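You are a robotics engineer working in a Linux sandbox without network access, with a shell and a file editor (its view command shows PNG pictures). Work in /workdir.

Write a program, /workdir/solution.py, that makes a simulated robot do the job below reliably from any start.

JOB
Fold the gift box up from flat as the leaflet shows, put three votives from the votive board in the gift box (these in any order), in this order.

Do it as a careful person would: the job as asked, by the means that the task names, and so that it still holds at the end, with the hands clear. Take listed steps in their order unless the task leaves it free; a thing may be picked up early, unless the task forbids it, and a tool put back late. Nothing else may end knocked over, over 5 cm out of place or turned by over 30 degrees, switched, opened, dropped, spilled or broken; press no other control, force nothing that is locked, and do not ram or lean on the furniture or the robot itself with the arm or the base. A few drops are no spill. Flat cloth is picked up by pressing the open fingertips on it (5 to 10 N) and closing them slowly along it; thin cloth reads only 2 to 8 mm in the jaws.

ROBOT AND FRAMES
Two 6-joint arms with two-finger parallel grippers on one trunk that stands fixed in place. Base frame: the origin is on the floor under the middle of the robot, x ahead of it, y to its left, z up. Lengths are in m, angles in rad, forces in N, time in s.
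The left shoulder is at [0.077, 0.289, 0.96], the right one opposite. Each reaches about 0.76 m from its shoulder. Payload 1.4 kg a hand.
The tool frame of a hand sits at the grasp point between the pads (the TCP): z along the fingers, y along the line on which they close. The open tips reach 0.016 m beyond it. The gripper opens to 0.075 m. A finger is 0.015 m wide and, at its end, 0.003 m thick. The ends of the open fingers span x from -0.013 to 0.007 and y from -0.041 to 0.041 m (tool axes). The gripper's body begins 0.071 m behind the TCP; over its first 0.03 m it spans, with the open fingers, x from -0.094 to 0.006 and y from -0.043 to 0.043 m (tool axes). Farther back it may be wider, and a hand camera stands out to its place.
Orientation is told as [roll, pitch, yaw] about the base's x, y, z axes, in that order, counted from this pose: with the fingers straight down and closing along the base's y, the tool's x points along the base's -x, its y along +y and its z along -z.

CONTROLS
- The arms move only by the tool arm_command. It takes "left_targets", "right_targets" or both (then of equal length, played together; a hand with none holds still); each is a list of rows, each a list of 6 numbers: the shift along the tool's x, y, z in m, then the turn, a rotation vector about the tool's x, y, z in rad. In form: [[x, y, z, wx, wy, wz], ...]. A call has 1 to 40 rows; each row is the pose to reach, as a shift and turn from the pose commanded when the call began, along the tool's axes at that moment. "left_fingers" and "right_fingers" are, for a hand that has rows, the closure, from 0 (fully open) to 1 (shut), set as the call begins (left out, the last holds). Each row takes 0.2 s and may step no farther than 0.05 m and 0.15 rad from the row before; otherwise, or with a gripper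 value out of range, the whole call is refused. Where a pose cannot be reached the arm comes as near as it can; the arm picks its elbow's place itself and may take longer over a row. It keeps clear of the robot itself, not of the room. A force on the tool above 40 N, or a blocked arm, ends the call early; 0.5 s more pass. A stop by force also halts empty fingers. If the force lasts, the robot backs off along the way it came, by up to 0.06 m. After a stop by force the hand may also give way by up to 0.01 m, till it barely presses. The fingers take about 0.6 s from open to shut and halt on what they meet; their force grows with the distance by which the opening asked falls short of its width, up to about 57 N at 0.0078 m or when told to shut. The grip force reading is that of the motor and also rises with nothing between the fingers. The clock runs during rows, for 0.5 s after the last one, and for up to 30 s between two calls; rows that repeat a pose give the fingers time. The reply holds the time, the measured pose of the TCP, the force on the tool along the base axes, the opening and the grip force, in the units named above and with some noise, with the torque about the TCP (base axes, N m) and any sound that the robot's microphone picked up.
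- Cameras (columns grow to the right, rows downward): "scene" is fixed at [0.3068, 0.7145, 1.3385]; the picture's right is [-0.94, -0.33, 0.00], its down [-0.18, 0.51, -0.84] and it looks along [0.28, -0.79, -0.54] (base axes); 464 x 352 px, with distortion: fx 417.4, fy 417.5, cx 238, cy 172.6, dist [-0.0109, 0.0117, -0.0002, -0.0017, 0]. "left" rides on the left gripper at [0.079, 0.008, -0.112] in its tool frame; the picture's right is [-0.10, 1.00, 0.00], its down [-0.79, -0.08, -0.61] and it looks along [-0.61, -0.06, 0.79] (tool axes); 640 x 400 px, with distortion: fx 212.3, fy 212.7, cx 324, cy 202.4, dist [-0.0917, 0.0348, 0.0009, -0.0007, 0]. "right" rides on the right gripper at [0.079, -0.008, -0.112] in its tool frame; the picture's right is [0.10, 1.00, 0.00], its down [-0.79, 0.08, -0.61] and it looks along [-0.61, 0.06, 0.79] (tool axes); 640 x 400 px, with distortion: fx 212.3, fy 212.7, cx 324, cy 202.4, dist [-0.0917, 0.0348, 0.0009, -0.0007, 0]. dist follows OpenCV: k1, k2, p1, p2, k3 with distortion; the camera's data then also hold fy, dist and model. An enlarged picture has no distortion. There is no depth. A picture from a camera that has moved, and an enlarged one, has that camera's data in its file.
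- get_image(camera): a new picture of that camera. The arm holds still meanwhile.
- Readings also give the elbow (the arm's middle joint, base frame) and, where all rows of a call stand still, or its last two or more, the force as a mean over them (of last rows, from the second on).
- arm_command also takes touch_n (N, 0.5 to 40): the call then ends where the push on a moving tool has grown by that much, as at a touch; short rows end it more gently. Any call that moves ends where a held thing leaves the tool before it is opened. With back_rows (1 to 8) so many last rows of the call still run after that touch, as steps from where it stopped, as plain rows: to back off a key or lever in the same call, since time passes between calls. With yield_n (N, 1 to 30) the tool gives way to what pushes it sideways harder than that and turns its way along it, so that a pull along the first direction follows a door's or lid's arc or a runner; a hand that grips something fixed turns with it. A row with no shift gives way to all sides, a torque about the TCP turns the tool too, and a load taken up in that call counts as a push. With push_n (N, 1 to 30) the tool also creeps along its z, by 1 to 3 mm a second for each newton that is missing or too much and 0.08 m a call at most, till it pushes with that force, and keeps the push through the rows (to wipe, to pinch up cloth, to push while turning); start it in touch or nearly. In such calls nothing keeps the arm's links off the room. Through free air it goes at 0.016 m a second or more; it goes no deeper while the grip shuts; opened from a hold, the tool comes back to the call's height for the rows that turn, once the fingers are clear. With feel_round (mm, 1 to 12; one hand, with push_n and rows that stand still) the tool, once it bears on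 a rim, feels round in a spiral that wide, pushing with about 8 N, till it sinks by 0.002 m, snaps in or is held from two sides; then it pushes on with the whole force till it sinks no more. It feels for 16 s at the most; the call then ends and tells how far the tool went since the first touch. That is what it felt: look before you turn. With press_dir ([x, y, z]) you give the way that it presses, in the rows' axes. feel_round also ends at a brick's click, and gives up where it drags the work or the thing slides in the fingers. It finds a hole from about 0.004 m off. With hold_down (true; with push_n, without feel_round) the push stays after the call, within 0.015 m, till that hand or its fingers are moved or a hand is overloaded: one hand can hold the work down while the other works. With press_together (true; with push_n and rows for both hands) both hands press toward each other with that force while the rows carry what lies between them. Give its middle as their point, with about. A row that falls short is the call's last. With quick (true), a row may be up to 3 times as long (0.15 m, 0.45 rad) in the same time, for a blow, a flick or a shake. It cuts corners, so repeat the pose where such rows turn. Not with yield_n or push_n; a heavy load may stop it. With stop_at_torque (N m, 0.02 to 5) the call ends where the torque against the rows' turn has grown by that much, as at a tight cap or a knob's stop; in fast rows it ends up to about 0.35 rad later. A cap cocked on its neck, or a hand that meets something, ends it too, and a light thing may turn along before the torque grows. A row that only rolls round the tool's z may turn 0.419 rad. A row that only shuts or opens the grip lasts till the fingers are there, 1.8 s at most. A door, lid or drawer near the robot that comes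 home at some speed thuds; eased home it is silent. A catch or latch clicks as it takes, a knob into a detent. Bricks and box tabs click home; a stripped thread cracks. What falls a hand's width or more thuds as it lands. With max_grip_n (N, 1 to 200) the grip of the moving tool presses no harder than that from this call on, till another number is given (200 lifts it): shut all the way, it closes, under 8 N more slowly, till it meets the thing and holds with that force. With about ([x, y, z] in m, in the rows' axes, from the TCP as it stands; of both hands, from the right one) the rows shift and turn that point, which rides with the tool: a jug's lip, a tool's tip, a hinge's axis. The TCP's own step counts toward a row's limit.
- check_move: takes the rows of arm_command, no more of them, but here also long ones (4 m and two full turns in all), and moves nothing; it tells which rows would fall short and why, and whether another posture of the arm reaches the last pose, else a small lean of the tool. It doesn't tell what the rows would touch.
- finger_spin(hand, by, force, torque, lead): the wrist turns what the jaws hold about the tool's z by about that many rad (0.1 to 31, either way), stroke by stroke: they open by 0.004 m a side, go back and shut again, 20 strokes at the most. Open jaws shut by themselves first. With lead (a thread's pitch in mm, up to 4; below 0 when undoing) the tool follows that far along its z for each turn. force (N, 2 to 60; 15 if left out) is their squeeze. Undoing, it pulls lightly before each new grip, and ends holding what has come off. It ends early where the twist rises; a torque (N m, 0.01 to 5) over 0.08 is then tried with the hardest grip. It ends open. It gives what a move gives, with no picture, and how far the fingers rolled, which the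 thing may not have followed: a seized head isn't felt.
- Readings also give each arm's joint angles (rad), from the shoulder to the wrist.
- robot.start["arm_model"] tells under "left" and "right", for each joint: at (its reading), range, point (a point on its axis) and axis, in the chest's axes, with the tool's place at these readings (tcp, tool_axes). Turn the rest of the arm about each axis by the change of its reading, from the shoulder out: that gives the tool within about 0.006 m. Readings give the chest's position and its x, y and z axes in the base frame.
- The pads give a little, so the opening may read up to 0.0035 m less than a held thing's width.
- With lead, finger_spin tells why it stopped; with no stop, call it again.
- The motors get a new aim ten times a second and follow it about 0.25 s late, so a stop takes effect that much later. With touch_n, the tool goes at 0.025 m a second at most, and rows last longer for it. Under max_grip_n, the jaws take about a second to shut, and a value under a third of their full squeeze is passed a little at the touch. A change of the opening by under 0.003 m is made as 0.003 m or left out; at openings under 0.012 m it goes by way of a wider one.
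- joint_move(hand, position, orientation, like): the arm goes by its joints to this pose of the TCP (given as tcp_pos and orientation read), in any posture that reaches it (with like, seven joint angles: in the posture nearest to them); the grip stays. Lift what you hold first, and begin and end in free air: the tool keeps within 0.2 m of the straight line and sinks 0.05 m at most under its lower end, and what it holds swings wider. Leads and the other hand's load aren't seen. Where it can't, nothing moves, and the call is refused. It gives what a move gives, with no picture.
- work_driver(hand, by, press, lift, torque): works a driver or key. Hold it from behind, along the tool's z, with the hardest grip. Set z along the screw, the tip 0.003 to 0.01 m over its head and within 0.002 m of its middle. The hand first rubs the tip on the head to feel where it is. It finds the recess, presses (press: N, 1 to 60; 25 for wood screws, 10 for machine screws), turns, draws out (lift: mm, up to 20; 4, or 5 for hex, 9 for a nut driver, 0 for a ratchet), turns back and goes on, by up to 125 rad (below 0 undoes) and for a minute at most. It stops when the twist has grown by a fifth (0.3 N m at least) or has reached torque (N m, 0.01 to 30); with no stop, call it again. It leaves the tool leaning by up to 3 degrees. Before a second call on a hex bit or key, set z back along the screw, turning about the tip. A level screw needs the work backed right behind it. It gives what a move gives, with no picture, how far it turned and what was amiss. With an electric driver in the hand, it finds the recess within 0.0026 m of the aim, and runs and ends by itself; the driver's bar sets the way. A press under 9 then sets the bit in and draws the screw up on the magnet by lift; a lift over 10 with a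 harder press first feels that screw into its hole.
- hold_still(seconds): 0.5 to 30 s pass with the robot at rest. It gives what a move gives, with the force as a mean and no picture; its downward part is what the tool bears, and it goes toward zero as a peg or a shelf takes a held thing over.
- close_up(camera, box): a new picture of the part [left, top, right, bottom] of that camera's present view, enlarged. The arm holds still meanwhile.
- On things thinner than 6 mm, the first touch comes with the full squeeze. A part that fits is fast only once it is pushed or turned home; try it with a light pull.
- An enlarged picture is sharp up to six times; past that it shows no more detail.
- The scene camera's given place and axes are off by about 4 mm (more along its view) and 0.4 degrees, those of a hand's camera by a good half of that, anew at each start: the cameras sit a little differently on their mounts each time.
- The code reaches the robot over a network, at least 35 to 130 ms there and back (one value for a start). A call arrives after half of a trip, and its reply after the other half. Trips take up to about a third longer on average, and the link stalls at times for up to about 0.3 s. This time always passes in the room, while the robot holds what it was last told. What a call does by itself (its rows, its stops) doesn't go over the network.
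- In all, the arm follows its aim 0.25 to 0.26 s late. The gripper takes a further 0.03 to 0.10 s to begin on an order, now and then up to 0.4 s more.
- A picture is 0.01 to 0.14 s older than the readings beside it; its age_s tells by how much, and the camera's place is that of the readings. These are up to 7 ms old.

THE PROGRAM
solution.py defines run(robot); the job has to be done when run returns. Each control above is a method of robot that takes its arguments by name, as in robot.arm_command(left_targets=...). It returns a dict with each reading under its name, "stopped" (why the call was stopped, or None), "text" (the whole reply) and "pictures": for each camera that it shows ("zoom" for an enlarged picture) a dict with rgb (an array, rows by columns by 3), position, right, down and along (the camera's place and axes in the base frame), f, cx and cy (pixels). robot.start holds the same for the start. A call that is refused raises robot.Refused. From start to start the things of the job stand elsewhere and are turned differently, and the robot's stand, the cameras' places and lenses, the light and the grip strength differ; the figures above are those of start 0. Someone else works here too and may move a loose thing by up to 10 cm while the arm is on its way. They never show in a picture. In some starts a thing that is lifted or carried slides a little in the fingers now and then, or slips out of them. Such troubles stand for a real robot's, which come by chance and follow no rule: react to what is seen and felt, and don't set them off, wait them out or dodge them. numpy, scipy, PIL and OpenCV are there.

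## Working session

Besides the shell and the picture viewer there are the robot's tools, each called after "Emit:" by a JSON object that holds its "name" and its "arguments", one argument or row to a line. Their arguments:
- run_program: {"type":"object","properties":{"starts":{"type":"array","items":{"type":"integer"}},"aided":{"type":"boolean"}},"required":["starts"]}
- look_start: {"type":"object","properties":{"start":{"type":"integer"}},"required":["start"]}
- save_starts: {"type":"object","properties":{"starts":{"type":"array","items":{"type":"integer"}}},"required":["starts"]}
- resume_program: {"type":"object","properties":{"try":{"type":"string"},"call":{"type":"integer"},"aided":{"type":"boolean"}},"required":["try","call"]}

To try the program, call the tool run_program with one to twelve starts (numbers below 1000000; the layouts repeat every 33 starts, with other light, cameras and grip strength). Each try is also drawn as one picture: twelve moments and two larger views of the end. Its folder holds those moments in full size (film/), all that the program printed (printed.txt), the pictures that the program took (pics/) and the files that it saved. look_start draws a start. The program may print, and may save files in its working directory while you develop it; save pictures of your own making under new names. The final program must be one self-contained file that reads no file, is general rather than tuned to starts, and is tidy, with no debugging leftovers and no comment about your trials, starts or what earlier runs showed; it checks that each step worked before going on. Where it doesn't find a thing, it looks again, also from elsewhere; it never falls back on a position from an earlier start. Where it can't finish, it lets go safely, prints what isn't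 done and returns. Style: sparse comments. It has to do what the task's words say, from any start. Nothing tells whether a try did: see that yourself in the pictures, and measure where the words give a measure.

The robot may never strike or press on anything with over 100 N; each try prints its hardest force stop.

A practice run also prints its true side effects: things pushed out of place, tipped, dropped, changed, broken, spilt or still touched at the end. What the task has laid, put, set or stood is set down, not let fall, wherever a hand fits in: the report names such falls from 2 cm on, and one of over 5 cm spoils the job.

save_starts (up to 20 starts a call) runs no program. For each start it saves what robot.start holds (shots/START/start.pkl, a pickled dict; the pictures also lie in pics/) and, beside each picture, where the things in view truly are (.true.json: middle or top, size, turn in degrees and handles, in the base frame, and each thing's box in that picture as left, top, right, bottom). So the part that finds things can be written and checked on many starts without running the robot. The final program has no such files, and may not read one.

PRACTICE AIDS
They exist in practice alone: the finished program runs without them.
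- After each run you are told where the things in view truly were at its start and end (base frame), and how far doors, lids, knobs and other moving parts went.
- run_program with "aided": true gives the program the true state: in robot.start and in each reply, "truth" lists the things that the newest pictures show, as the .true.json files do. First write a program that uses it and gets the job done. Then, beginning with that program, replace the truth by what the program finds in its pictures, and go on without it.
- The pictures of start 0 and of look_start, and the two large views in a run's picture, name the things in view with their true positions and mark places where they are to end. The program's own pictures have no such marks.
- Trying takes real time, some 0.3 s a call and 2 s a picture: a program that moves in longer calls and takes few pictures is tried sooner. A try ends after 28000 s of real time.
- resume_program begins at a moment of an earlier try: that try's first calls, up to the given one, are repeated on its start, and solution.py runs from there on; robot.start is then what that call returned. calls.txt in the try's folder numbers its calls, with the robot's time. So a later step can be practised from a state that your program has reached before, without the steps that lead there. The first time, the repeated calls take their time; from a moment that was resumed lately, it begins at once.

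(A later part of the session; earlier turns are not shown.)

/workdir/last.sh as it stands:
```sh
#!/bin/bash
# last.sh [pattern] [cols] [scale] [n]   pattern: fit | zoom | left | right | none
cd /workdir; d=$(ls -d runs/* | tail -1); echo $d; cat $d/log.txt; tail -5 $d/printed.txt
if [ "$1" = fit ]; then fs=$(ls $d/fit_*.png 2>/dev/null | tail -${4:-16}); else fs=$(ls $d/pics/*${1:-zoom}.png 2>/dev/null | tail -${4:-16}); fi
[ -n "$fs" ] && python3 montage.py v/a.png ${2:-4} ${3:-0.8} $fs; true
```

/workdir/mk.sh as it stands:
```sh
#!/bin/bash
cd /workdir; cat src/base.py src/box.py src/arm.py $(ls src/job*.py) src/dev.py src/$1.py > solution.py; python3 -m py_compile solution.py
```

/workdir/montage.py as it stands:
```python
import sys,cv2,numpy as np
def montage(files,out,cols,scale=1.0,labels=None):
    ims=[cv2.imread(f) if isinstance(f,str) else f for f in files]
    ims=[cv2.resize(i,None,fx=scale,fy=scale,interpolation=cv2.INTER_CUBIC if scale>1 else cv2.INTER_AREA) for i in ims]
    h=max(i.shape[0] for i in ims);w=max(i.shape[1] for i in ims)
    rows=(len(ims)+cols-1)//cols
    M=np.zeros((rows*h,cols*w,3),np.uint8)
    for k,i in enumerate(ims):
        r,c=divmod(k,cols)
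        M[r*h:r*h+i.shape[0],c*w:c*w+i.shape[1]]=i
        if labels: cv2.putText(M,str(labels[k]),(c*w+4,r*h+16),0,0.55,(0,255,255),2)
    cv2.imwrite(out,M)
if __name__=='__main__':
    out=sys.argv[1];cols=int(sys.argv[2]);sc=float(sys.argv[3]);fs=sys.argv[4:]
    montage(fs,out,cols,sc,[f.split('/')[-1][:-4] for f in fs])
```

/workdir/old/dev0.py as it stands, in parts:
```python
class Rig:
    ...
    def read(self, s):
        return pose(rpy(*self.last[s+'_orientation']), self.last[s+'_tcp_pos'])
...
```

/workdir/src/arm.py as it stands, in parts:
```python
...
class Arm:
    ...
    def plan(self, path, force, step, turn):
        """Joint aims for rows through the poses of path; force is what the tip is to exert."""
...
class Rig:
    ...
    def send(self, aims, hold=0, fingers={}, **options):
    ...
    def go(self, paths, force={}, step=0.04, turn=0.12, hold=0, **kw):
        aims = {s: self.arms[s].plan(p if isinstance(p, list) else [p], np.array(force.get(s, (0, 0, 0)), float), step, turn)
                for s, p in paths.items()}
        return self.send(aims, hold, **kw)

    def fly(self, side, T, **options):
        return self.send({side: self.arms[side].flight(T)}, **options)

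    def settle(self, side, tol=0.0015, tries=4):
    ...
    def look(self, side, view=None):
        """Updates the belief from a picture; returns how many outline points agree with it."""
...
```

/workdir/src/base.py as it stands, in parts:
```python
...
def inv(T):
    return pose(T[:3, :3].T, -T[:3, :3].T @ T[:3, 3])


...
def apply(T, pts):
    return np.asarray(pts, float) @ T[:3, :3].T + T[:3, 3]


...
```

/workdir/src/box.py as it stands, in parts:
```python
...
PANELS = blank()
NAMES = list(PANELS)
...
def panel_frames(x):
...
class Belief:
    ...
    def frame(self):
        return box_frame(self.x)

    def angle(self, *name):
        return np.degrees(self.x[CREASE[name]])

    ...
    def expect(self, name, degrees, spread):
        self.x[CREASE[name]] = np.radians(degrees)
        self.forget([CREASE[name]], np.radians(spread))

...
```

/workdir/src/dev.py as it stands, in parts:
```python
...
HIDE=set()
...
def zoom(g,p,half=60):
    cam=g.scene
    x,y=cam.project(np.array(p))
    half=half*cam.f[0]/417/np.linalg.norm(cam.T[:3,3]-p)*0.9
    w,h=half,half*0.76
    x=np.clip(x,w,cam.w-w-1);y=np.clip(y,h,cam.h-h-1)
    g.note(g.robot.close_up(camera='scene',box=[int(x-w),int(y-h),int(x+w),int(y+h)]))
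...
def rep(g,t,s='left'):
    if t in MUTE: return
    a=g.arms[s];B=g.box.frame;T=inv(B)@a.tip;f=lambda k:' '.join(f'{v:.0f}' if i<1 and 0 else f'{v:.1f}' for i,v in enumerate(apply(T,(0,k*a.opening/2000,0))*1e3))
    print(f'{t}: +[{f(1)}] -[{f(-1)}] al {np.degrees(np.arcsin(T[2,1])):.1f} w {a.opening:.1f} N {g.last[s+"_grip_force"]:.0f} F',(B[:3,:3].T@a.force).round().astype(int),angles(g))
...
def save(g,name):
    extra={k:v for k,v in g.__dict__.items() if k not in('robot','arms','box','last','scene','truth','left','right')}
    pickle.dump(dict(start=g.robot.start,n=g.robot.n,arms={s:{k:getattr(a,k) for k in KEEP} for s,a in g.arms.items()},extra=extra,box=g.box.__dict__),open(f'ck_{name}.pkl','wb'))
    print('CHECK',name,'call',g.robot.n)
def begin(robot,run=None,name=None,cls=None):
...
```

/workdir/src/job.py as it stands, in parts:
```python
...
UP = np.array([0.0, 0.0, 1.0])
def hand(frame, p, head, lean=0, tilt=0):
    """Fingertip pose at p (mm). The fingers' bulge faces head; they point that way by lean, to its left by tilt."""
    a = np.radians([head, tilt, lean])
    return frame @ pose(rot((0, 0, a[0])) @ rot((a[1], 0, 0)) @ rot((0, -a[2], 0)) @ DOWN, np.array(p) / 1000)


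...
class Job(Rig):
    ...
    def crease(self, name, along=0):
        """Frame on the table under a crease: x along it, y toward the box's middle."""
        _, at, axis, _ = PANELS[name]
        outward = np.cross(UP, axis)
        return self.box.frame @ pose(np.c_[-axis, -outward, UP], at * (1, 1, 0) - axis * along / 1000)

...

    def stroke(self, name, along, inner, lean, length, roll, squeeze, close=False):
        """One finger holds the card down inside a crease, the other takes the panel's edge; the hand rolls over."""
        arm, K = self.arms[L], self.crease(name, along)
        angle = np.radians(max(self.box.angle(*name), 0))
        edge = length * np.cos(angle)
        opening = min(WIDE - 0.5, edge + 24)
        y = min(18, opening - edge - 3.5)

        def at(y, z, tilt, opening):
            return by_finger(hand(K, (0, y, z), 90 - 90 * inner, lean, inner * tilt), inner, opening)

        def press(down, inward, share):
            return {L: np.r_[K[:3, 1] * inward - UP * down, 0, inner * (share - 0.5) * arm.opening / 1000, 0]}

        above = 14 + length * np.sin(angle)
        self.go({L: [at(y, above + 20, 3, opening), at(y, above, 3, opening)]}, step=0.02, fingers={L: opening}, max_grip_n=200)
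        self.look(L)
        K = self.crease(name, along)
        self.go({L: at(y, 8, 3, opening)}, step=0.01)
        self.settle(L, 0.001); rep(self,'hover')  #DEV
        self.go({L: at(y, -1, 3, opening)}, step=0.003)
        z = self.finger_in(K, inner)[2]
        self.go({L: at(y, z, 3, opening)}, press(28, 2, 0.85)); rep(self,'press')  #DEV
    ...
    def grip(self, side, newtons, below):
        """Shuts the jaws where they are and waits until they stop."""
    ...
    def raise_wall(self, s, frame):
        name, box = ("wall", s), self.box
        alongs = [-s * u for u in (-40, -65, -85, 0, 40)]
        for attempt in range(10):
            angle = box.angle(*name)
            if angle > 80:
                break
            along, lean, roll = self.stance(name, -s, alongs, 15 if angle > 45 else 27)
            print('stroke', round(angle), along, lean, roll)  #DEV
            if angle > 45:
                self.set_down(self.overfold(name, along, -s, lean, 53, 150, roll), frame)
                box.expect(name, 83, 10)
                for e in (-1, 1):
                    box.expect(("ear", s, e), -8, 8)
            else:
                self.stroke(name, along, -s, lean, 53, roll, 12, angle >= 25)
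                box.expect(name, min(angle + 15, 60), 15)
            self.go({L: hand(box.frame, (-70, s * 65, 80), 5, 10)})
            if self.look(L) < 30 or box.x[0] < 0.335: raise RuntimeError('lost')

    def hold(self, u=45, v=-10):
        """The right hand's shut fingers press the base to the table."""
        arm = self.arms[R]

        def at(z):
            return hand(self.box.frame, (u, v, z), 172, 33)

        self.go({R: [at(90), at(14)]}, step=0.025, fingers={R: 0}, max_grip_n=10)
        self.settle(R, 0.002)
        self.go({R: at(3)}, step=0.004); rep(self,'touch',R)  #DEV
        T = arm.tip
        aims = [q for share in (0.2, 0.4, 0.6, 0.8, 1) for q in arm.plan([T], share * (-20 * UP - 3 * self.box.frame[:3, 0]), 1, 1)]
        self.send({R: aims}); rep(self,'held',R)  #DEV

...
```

Emit:
{"name": "resume_program", "arguments": {
  "try": "046_start12",
  "call": 142,
  "aided": true
}}

```text
start 12: the program ran to its end; ended at 368 s after 122 calls; force stops 0; side effects: none; picture: runs/051_start12/film.png
truly, at the start (base frame, m): gift box middle [0.442, 0.194, 0.741], turned -88.0 degrees; votive middle [0.404, -0.104, 0.769], turned -88.0 degrees; gift box inside top [0.446, 0.194, 0.743], turned -88.0 degrees; votive middle [0.578, -0.098, 0.769], turned -88.0 degrees; votive middle [0.491, -0.101, 0.769], turned -88.0 degrees; gift box front wall middle [0.359, 0.191, 0.741], turned to -0.0 degrees (shut 90.0, open 0.0); gift box right front ear middle [0.365, 0.066, 0.741], turned to -0.0 degrees (shut 90.0, open 0.0); gift box left front ear middle [0.355, 0.315, 0.741], turned to -0.0 degrees (shut 90.0, open 0.0); gift box right outer wall middle [0.447, 0.064, 0.741], turned to 0.0 degrees (shut 90.0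, open 0.0); gift box right wall top middle [0.449, 0.034, 0.741], turned to -0.0 degrees (shut 90.0, open 0.0); gift box left outer wall middle [0.436, 0.324, 0.741], turned to 0.0 degrees (shut 90.0, open 0.0); gift box right inner wall middle [0.45, 0.005, 0.741], turned to -0.0 degrees (shut 90.0, open 0.0); gift box left wall top middle [0.435, 0.354, 0.741], turned to -0.0 degrees (shut 90.0, open 0.0); gift box back wall middle [0.525, 0.198, 0.741], turned to -0.0 degrees (shut 90.0, open 0.0); gift box left inner wall middle [0.434, 0.383, 0.741], turned to -0.0 degrees (shut 90.0, open 0.0); gift box right back ear middle [0.529, 0.073, 0.741], turned to -0.0 degrees (shut 90.0, open 0.0)
truly, at the end (base frame, m): gift box middle [0.385, 0.188, 0.742], turned -96.0 degrees; votive middle [0.404, -0.104, 0.769], turned -88.0 degrees; gift box inside top [0.389, 0.187, 0.743], turned -96.0 degrees; votive middle [0.578, -0.098, 0.769], turned -88.0 degrees; votive middle [0.491, -0.101, 0.769], turned -88.0 degrees; gift box left back ear middle [0.459, 0.305, 0.766], turned to -3.0 degrees (shut 90.0, open 0.0); gift box back wall middle [0.445, 0.181, 0.768], turned to 80.4 degrees (shut 90.0, open 0.0); gift box left outer wall middle [0.397, 0.317, 0.742], turned to 0.0 degrees (shut 90.0, open 0.0); gift box left wall top middle [0.4, 0.347, 0.742], turned to -0.0 degrees (shut 90.0, open 0.0); gift box left front ear middle [0.333, 0.318, 0.766], turned to -7.7 degrees (shut 90.0, open 0.0); gift box left inner wall middle [0.403, 0.376, 0.742], turned to 0.0 degrees (shut 90.0, open 0.0); gift box right inner wall middle [0.366, -0.001, 0.742], turned to -0.0 degrees (shut 90.0, open 0.0); gift box front wall middle [0.324, 0.194, 0.768], turned to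 80.6 degrees (shut 90.0, open 0.0); gift box right front ear middle [0.308, 0.07, 0.766], turned to -8.8 degrees (shut 90.0, open 0.0); gift box right wall top middle [0.369, 0.028, 0.741], turned to 0.0 degrees (shut 90.0, open 0.0); gift box right outer wall middle [0.372, 0.058, 0.742], turned to -0.0 degrees (shut 90.0, open 0.0)
truly, parts that move: gift box front wall turns from 90 (shut) to 0 (open) degrees: -0 at the start, -0 to 90.1 on the way, 80.6 at the end; gift box right front ear turns from 90 (shut) to 0 (open) degrees: -0 at the start, -9 to -0 on the way, -8.8 at the end; gift box left front ear turns from 90 (shut) to 0 (open) degrees: -0 at the start, -9 to -0 on the way, -7.7 at the end; gift box right outer wall turns from 90 (shut) to 0 (open) degrees: 0 at the start, 0 to 0.9 on the way, -0 at the end; gift box right wall top turns from 90 (shut) to 0 (open) degrees: -0 at the start, -0.1 to -0 on the way, 0 at the end; gift box left outer wall turns from 90 (shut) to 0 (open) degrees: 0 at the start, -0.2 to 1.2 on the way, 0 at the end; gift box right inner wall turns from 90 (shut) to 0 (open) degrees: -0 at the start, -0.1 to -0 on the way, -0 at the end; gift box left wall top turns from 90 (shut) to 0 (open) degrees: -0 at the start, -0.1 to -0 on the way, -0 at the end
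```

```bash
cd /workdir && ./last.sh none | cut -c1-220
```

```text
runs/051_start12
moved: +[2.5 -36.9 36.2] -[3.6 -39.1 36.2] al 0.6 w 2.4 N 23 F [-1 -2  1] bw=13 box 0.399 0.187 -63
stroke 13 40 3 27
roll: +[-41.8 100.3 16.0] -[-42.3 36.0 1.1] al 13.1 w 66.0 N 14 F [ 0  5 24] bw=35 box 0.400 0.188 -63
roll: +[-42.4 91.5 26.9] -[-42.4 38.0 0.7] al 26.1 w 59.5 N 7 F [ 1  7 23] bw=51 box 0.400 0.188 -63
stroke 22 40 3 27
roll: +[-41.1 96.2 14.8] -[-41.2 36.4 0.8] al 13.1 w 61.4 N 8 F [ 1  5 24] bw=44 box 0.401 0.189 -63
roll: +[-41.5 88.6 24.5] -[-40.9 41.6 0.8] al 26.7 w 52.6 N 8 F [ 0  6 22] bw=60 box 0.401 0.189 -63
stroke 28 40 3 27
roll: +[-42.8 70.8 7.2] -[-42.6 36.7 0.5] al 11.2 w 34.8 N 2 F [ 2  3 26] bw=80 box 0.402 0.189 -63
roll: +[-43.4 48.4 5.9] -[-43.4 35.5 0.1] al 24.2 w 14.2 N 8 F [ 0  6 22] bw=117 box 0.402 0.189 -63
close: +[-41.6 39.0 2.9] -[-41.6 36.8 1.8] al 26.6 w 2.4 N 31 F [-1  6 16] bw=118 box 0.392 0.182 -62
stroke 63 40 3 15
pinch: +[-40.1 81.9 39.3] -[-40.1 75.2 39.3] al 0.0 w 6.7 N 17 F [ 0 -2  3] bw=64 box 0.387 0.179 -62
up: +[-44.8 38.6 34.9] -[-44.8 36.2 34.5] al 9.3 w 2.4 N 19 F [1 2 6] bw=99 box 0.372 0.177 -63
over: +[-49.4 7.6 23.2] -[-49.4 4.7 22.7] al 10.4 w 2.9 N 12 F [ 1  4 11] bw=101 box 0.346 0.166 -62
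down: +[-58.4 -12.8 2.6] -[-58.4 -15.3 2.2] al 7.8 w 2.6 N 8 F [ 1  3 15] bw=98 box 0.321 0.161 -62
back: +[-41.2 60.7 43.4] -[-41.2 58.1 43.4] al 0.2 w 2.6 N 15 F [-3 -1  0] bw=71 box 0.394 0.178 -62 t19
moved: +[-11.0 74.4 48.0] -[-12.5 72.3 48.0] al -0.1 w 2.6 N 16 F [-1 -2  1] bw=68 low=1 box 0.390 0.186 -96 t21
stroke 63 40 3 15
pinch: +[-39.7 77.3 40.7] -[-39.6 71.8 40.8] al -0.6 w 5.5 N 22 F [1 1 5] bw=67 box 0.379 0.182 -94
up: +[-42.6 30.5 32.0] -[-42.5 28.1 31.6] al 8.4 w 2.4 N 18 F [0 3 7] bw=98 box 0.358 0.187 -94
over: +[-47.0 -11.5 17.9] -[-47.0 -14.1 17.6] al 6.6 w 2.6 N 11 F [ 0  4 10] bw=97 box 0.317 0.193 -94
down: +[-50.3 -36.5 0.6] -[-50.2 -39.4 0.4] al 3.5 w 2.9 N 9 F [ 0  3 19] bw=94 box 0.294 0.197 -93
back: +[-38.6 61.0 42.7] -[-38.6 58.4 42.7] al 0.6 w 2.6 N 15 F [ 0 -1  0] bw=70 box 0.385 0.179 -95 t20
moved: +[-44.8 63.5 48.4] -[-44.9 60.9 48.4] al -0.3 w 2.6 N 15 F [ 0 -3 -1] bw=66 box 0.390 0.185 -95 t23
stroke 63 40 3 15
pinch: +[-41.4 76.9 38.7] -[-41.4 70.7 38.8] al -0.8 w 6.2 N 23 F [0 0 7] bw=68 box 0.377 0.186 -93
up: +[-45.5 28.5 33.3] -[-45.4 26.1 32.9] al 8.1 w 2.4 N 23 F [-1  2  8] bw=98 box 0.354 0.192 -93
over: +[-46.7 4.7 27.1] -[-46.7 1.9 26.6] al 10.2 w 2.9 N 13 F [-2  5 12] bw=102 box 0.337 0.193 -93
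down: +[-52.9 -39.2 0.4] -[-52.8 -42.1 0.2] al 3.4 w 2.9 N 11 F [ 1  2 18] bw=94 box 0.288 0.202 -93
back: +[-39.0 60.0 41.4] -[-39.0 57.4 41.4] al 0.5 w 2.6 N 15 F [ 0 -2  0] bw=70 box 0.382 0.183 -94 t19
moved: +[-39.9 66.8 48.3] -[-39.9 64.2 48.3] al -0.1 w 2.6 N 15 F [-1 -2  0] bw=66 box 0.389 0.184 -95 t23
stroke 63 40 3 15
pinch: +[-40.6 79.8 40.5] -[-40.5 74.3 40.5] al -0.1 w 5.5 N 21 F [ 2 -1  4] bw=63 box 0.374 0.185 -95
up: +[-40.1 40.8 39.6] -[-40.1 38.5 39.2] al 10.7 w 2.4 N 18 F [1 2 9] bw=101 box 0.368 0.187 -95
over: +[-40.9 20.2 30.4] -[-41.0 13.4 28.8] al 13.2 w 7.0 N 15 F [ 1  5 11] bw=126 box 0.368 0.187 -95
down: +[-42.6 8.8 19.2] -[-42.7 -1.0 17.0] al 12.1 w 10.1 N 12 F [ 1  2 24] bw=141 lbe=-6 rbe=-6 box 0.367 0.187 -95
back: +[-39.7 62.4 42.4] -[-39.7 59.8 42.4] al 0.5 w 2.6 N 14 F [-1 -2  1] bw=87 box 0.380 0.184 -95 t2
moved: +[-42.3 68.0 49.1] -[-42.3 65.4 49.2] al -0.2 w 2.6 N 13 F [ 0 -2  0] bw=84 box 0.386 0.186 -95 t6
stroke 77 40 3 15
pinch: +[-40.7 62.4 43.2] -[-40.7 59.8 43.3] al -1.6 w 2.6 N 19 F [ 0 -2  3] bw=85 box 0.384 0.187 -95
up: +[-40.5 42.4 41.0] -[-40.5 40.0 40.5] al 10.8 w 2.4 N 19 F [0 2 9] bw=103 box 0.381 0.187 -95
over: +[-42.0 12.1 26.1] -[-42.0 4.1 24.4] al 11.6 w 8.2 N 11 F [ 2  5 13] bw=140 lbe=-5 rbe=-5 box 0.377 0.188 -95
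down: +[-43.2 5.0 19.3] -[-43.2 -3.0 17.7] al 11.5 w 8.2 N 12 F [ 1  2 25] bw=144 lbe=-12 rbe=-12 box 0.376 0.189 -95
back: +[-38.3 60.0 41.8] -[-38.3 57.4 41.8] al 0.2 w 2.6 N 11 F [-2 -2  0] bw=89 lbe=-3 rbe=-3 box 0.385 0.184 -96
moved: +[-42.6 60.4 46.0] -[-42.6 57.8 46.1] al -0.4 w 2.6 N 11 F [ 0  0 -1] bw=87 lbe=-3 rbe=-3 box 0.384 0.187 -96 t2
bw=80 lbe=-3 rbe=-3 box 0.385 0.188 -96
CHECK walls call 264
```

```bash
cd /workdir
python3 - <<'E'
s=open('src/job.py').read()
s=s.replace('''    def stroke(self, name, along, inner, lean, length, roll, squeeze, close=False):''','''    def rim(self, name):
        """How far out from a crease and how high the free edge beyond it is, in mm."""
        last = ("inner", name[1]) if name[0] != "wall" else name
        outline = PANELS[last][3]
        edge = outline[2:].mean(0) if last == ("wall", 1) else outline[:2].mean(0) if last == ("wall", -1) else outline[1:3].mean(0)
        p = apply(inv(self.crease(name)) @ panel_frames(self.box.x)[NAMES.index(last)], edge) * 1000
        return -p[1], p[2]

    def stroke(self, name, along, inner, lean, roll, squeeze, close=False):''')
s=s.replace('''        angle = np.radians(max(self.box.angle(*name), 0))
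        edge = length * np.cos(angle)
''','''        edge, height = self.rim(name)
''').replace("above = 14 + length * np.sin(angle)","above = 13 + max(height, 0)").replace("lean, 53, roll, 12,","lean, roll, 12,")
s=s[:s.index("    def hold(self")]
s+='''    def hold(self, u=45):
        """The right hand takes the front wall and presses the box to the table."""
        arm, box = self.arms[R], self.box

        def at(z):
            return hand(box.frame, (u, -57 - z * np.cos(np.radians(box.angle("wall", -1))), z), 180, 33)

        self.fly(R, at(100), fingers={R: 32}, max_grip_n=200)
        self.look(R)
        self.go({R: [at(60), at(18)]}, step=0.015)
        self.settle(R, 0.002)
        self.grip(R, 30, 4); rep(self,'gripped',R)  #DEV
        self.held = arm.tip
        self.send({R: [q for share in (0.25, 0.5, 0.75, 1) for q in arm.plan([self.held], share * -20 * UP, 1, 1)]}); rep(self,'held',R)  #DEV

    def push(self, path, force, **options):
        """The left hand pushes along path while the right one leans against it."""
        arm = self.arms[R]
        aims = self.arms[L].plan(path, force, options.pop("step", 0.008), 0.08)
        return self.send({L: aims, R: arm.plan([self.held], -20 * UP - 0.6 * force * (1, 1, 0), 1, 1)}, **options)

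    def tuck_ear(self, s, e, peak=135):
        box, name = self.box, ("ear", s, e)
        B = box.frame
        hinge = np.array([e * 99.8, s * (56.5 + 25 * np.cos(np.radians(box.angle("wall", s))))])

        def ways(degrees):
            c, n = np.cos(np.radians(degrees)), np.sin(np.radians(degrees))
            return np.array([e * c, -s * n]), np.array([-e * n, -s * c])

        def at(degrees, z=24, gap=0):
            out, onward = ways(degrees)
            return hand(B, np.r_[hinge + 36 * out - (6 + gap) * onward + (e * 4, 0), z], 90 - 90 * e, -15)

        start = box.angle(*name)
        self.fly(L, at(start, 85, 16), fingers={L: 0}, max_grip_n=10)
        self.go({L: at(start, 24, 16)}, step=0.015)
        for stop in (45, 90, peak):
            if stop > start:
                force = B[:3, :2] @ ways(stop)[1] * 0.12 * np.radians(0.4 * stop + 9) / 0.036
                self.push([at(a) for a in np.arange(stop, max(stop - 45, start), -15)[::-1]], force); rep(self,f'ear{stop}')  #DEV
        self.go({L: [at(peak - 30), at(75, 24, 8), at(75, 75, 8)]}, step=0.02)
        box.expect(name, 0.6 * (peak - 15), 10)
'''
open('src/job.py','w').write(s)
E
cat > src/e25.py <<'E'
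def run(robot):
    g=begin(robot,'051','walls');robot=g.robot;HIDE.update(["rbe","rfe"]);MUTE.update(['hover','press','open','off','shut'])
    B=g.box.frame;name=('top',-1)
    for i in range(2):
        g.fly(L,hand(g.box.frame,(-180,0,75),90,3))
        g.stroke(name,5,-1,3,32,10)
        for k in ('top','inner'): g.box.expect((k,-1),g.box.angle(k,-1)+4,5)
        g.go({L:hand(g.box.frame,(-200,-30,70),90,10)});g.look(L)
    save(g,'flap')
    g.hold();zoom(g,g.box.frame[:3,3]+(0,0,.05),150)
    for s in (-1,1):
        g.tuck_ear(s,-1)
    g.fly(L,hand(g.box.frame,(-200,-30,80),90,10));g.look(L);zoom(g,g.box.frame[:3,3]+(0,0,.05),150);rep(g,'R',R)
    save(g,'ears')
E
./mk.sh e25
```

```text
(no output)
```

Emit:
{"name": "resume_program", "arguments": {
  "try": "051_start12",
  "call": 264,
  "aided": true
}}

```text
start 12: the program ran to its end; ended at 460 s after 57 calls; force stops 0; side effects: fair box front is still touched; picture: runs/052_start12/film.png
truly, at the start (base frame, m): gift box middle [0.442, 0.194, 0.741], turned -88.0 degrees; votive middle [0.404, -0.104, 0.769], turned -88.0 degrees; gift box inside top [0.446, 0.194, 0.743], turned -88.0 degrees; votive middle [0.578, -0.098, 0.769], turned -88.0 degrees; votive middle [0.491, -0.101, 0.769], turned -88.0 degrees; gift box front wall middle [0.359, 0.191, 0.741], turned to -0.0 degrees (shut 90.0, open 0.0); gift box right front ear middle [0.365, 0.066, 0.741], turned to -0.0 degrees (shut 90.0, open 0.0); gift box left front ear middle [0.355, 0.315, 0.741], turned to -0.0 degrees (shut 90.0, open 0.0); gift box right outer wall middle [0.447, 0.064, 0.741], turned to 0.0 degrees (shut 90.0, open 0.0); gift box right wall top middle [0.449, 0.034, 0.741], turned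 to -0.0 degrees (shut 90.0, open 0.0); gift box left outer wall middle [0.436, 0.324, 0.741], turned to 0.0 degrees (shut 90.0, open 0.0); gift box right inner wall middle [0.45, 0.005, 0.741], turned to -0.0 degrees (shut 90.0, open 0.0); gift box left wall top middle [0.435, 0.354, 0.741], turned to -0.0 degrees (shut 90.0, open 0.0); gift box back wall middle [0.525, 0.198, 0.741], turned to -0.0 degrees (shut 90.0, open 0.0); gift box left inner wall middle [0.434, 0.383, 0.741], turned to -0.0 degrees (shut 90.0, open 0.0); gift box right back ear middle [0.529, 0.073, 0.741], turned to -0.0 degrees (shut 90.0, open 0.0)
truly, at the end (base frame, m): gift box middle [0.38, 0.19, 0.742], turned -96.0 degrees; votive middle [0.404, -0.104, 0.769], turned -88.0 degrees; gift box inside top [0.384, 0.19, 0.743], turned -96.0 degrees; votive middle [0.578, -0.098, 0.769], turned -88.0 degrees; votive middle [0.491, -0.101, 0.769], turned -88.0 degrees; gift box front wall middle [0.323, 0.196, 0.768], turned to 88.3 degrees (shut 90.0, open 0.0); gift box right front ear middle [0.307, 0.073, 0.767], turned to -8.7 degrees (shut 90.0, open 0.0); gift box left inner wall middle [0.4, 0.376, 0.752], turned to 21.2 degrees (shut 90.0, open 0.0); gift box right outer wall middle [0.367, 0.061, 0.742], turned to 0.7 degrees (shut 90.0, open 0.0); gift box left wall top middle [0.397, 0.349, 0.742], turned to 1.3 degrees (shut 90.0, open 0.0); gift box left front ear middle [0.359, 0.294, 0.767], turned to 86.8 degrees (shut 90.0, open 0.0); gift box left outer wall middle [0.394, 0.32, 0.742], turned to 0.0 degrees (shut 90.0, open 0.0); gift box right wall top middle [0.364, 0.031, 0.742], turned to -0.1 degrees (shut 90.0, open 0.0); gift box back wall middle [0.444,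 0.184, 0.767], turned to 73.0 degrees (shut 90.0, open 0.0); gift box left back ear middle [0.432, 0.292, 0.773], turned to 73.9 degrees (shut 90.0, open 0.0); gift box right back ear middle [0.432, 0.06, 0.765], turned to -3.0 degrees (shut 90.0, open 0.0)
truly, parts that move: gift box front wall turns from 90 (shut) to 0 (open) degrees: -0 at the start, -0 to 90.1 on the way, 88.3 at the end; gift box right front ear turns from 90 (shut) to 0 (open) degrees: -0 at the start, -9 to -0 on the way, -8.7 at the end; gift box left front ear turns from 90 (shut) to 0 (open) degrees: -0 at the start, -9 to 169.1 on the way, 86.8 at the end; gift box right outer wall turns from 90 (shut) to 0 (open) degrees: 0 at the start, -0.2 to 1 on the way, 0.7 at the end; gift box right wall top turns from 90 (shut) to 0 (open) degrees: -0 at the start, -0.1 to -0 on the way, -0.1 at the end; gift box left outer wall turns from 90 (shut) to 0 (open) degrees: 0 at the start, -0.2 to 1.9 on the way, 0 at the end; gift box right inner wall turns from 90 (shut) to 0 (open) degrees: -0 at the start, -0.1 to -0 on the way, -0.1 at the end; gift box left wall top turns from 90 (shut) to 0 (open) degrees: -0 at the start, -0.1 to 11.5 on the way, 1.3 at the end
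```

```bash
cd /workdir && ./last.sh fit 2 0.8 4| cut -c1-220; python3 montage.py v/b.png 2 1 $(ls -d runs/* | tail -1)/pics/*zoom.png
```

```text
runs/052_start12
  look#267 l 81 0.394 0.191 0.743 -95.7 w-=86 e--=-9 e-+=-9 w+=84 e++=-10 | T bw=80 fw=81 lbe=-3 lfe=-8 box 0.385 0.188 -96
roll: +[-206.3 -6.9 19.1] -[-140.1 -7.8 1.1] al 15.2 w 68.6 N 7 F [-4  1 25] bw=80 fw=81 lbe=-3 lfe=-8 liw=12 lwt=12 box 0.385 0.189 -96
roll: +[-197.3 -4.5 29.5] -[-154.2 -2.3 2.5] al 32.1 w 50.9 N 8 F [-8 -2 26] bw=73 fw=81 lbe=-3 lfe=-8 liw=33 low=2 lwt=5 box 0.384 0.188 -96 t2
  look#282 l 122 0.389 0.194 0.743 -95.4 w-=86 e--=-9 e-+=-9 w+=83 e+-=-1 e++=-10 t-=3~3 i-=4~4 | T fw=81 lbe=-3 lfe=-8 liw=11 row=1 box 0.384 0.187 -96
  look#285 l 69 0.391 0.194 0.743 -95.7 w-=86 e--=-9 e-+=-9 w+=83 e+-=-2 e++=-10 t-=3~3 i-=4~4 | T bw=66 fw=81 lbe=-3 lfe=-8 liw=11 row=1 box 0.384 0.187 -96
roll: +[-204.3 -6.1 16.9] -[-144.7 -6.5 -0.9] al 16.6 w 62.2 N 9 F [-4  1 23] bw=66 fw=81 lbe=-3 lfe=-8 liw=29 lwt=6 box 0.384 0.190 -96
roll: +[-195.4 -4.2 28.9] -[-151.1 -4.1 0.1] al 33.0 w 52.8 N 7 F [-6 -1 26] bw=66 fw=81 lbe=-3 lfe=-8 liw=50 lwt=3 box 0.384 0.190 -96
  look#300 l 120 0.388 0.196 0.743 -95.6 w-=86 e--=-9 e-+=-9 w+=83 e+-=-2 e++=-10 t-=8~3 i-=10~4 | T fw=81 lbe=-3 lfe=-8 liw=21 lwt=1 box 0.384 0.190 -96
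CHECK flap call 300
  look#302 r 41 0.388 0.195 0.743 -95.6 w-=86 e--=-9 e-+=-9 w+=82 e+-=-2 e++=-10 t-=8~3 i-=10~4 | T bw=63 fw=81 lbe=-3 lfe=-8 liw=21 lwt=1 box 0.384 0.190 -96
gripped: +[44.7 -57.9 19.0] -[44.7 -55.5 19.0] al -0.7 w 2.4 N 32 F [-1 -1  3] bw=64 fw=89 lbe=-3 lfe=-8 liw=21 lwt=1 box 0.380 0.190 -96
held: +[49.5 -61.4 13.3] -[49.5 -59.0 13.4] al -0.5 w 2.4 N 33 F [-3 -1 18] bw=64 fw=89 lbe=-3 lfe=-8 liw=21 lwt=1 box 0.380 0.190 -96
ear45: +[-129.7 -39.4 25.8] -[-129.7 -39.4 25.8] al 0.3 w 0.0 N 0 F [ 1 -4  1] bw=64 fw=88 lbe=-3 lfe=40 liw=21 lwt=1 box 0.380 0.190 -96
ear90: +[-104.0 -25.2 26.0] -[-104.0 -25.2 26.0] al 0.5 w 0.0 N 0 F [-3  1 -1] bw=64 fw=88 lbe=-3 lfe=91 liw=21 lwt=1 box 0.380 0.190 -96
ear135: +[-73.0 -46.8 23.1] -[-73.0 -46.8 23.1] al 3.7 w 0.0 N 0 F [-2  2 -2] bw=64 fw=88 lbe=-3 lfe=169 liw=21 lwt=1 box 0.380 0.190 -96
ear45: +[-127.7 38.0 21.1] -[-127.7 38.0 21.1] al 0.5 w 0.0 N 0 F [-1  4 -1] bw=90 fw=88 lbe=44 lfe=87 liw=21 lwt=1 box 0.380 0.190 -96
ear90: +[-102.1 18.9 21.2] -[-102.1 18.9 21.2] al 1.2 w 0.0 N 0 F [-2  1 -1] bw=80 fw=88 lbe=93 lfe=87 liw=21 lwt=1 box 0.380 0.190 -96
ear135: +[-79.3 45.6 24.5] -[-79.3 45.6 24.5] al -3.3 w 0.0 N 0 F [-2 -2  0] bw=74 fw=88 lbe=147 lfe=87 liw=21 lwt=1 box 0.380 0.190 -96
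  look#320 l 124 0.389 0.196 0.743 -95.7 w-=86 e--=72~10 e-+=-9 w+=82 e+-=72~10 e++=-10 t-=8~3 i-=11~4 | T bw=73 fw=88 lbe=74 lfe=87 liw=21 lwt=1 box 0.380 0.190 -96
R: +[45.8 -62.6 17.1] -[45.8 -60.2 17.2] al -0.9 w 2.4 N 33 F [ 0  1 16] bw=73 fw=88 lbe=74 lfe=87 liw=21 lwt=1 box 0.380 0.190 -96
CHECK ears call 321
```

```bash
cd /workdir; ls; wc -l src/*.py
```

```text
__pycache__
body.py
body2.py
bodyBF.pkl
cal.py
cal2.py
cal3.py
cal4.py
caldata.pkl
fr.py
last.sh
layout.py
mk.sh
montage.py
old
pics
reach.py
runs
shots
solution.py
src
start0
tipcal.py
tools.py
v
vt.py
vt1.py
  199 src/arm.py
  120 src/base.py
  252 src/box.py
   77 src/dev.py
   30 src/e15.py
   28 src/e16.py
   22 src/e17.py
   22 src/e18.py
    3 src/e19.py
   19 src/e20.py
    5 src/e21.py
   21 src/e22.py
   32 src/e23.py
    8 src/e24.py
   14 src/e25.py
   76 src/flat.py
  233 src/job.py
 1161 total
```

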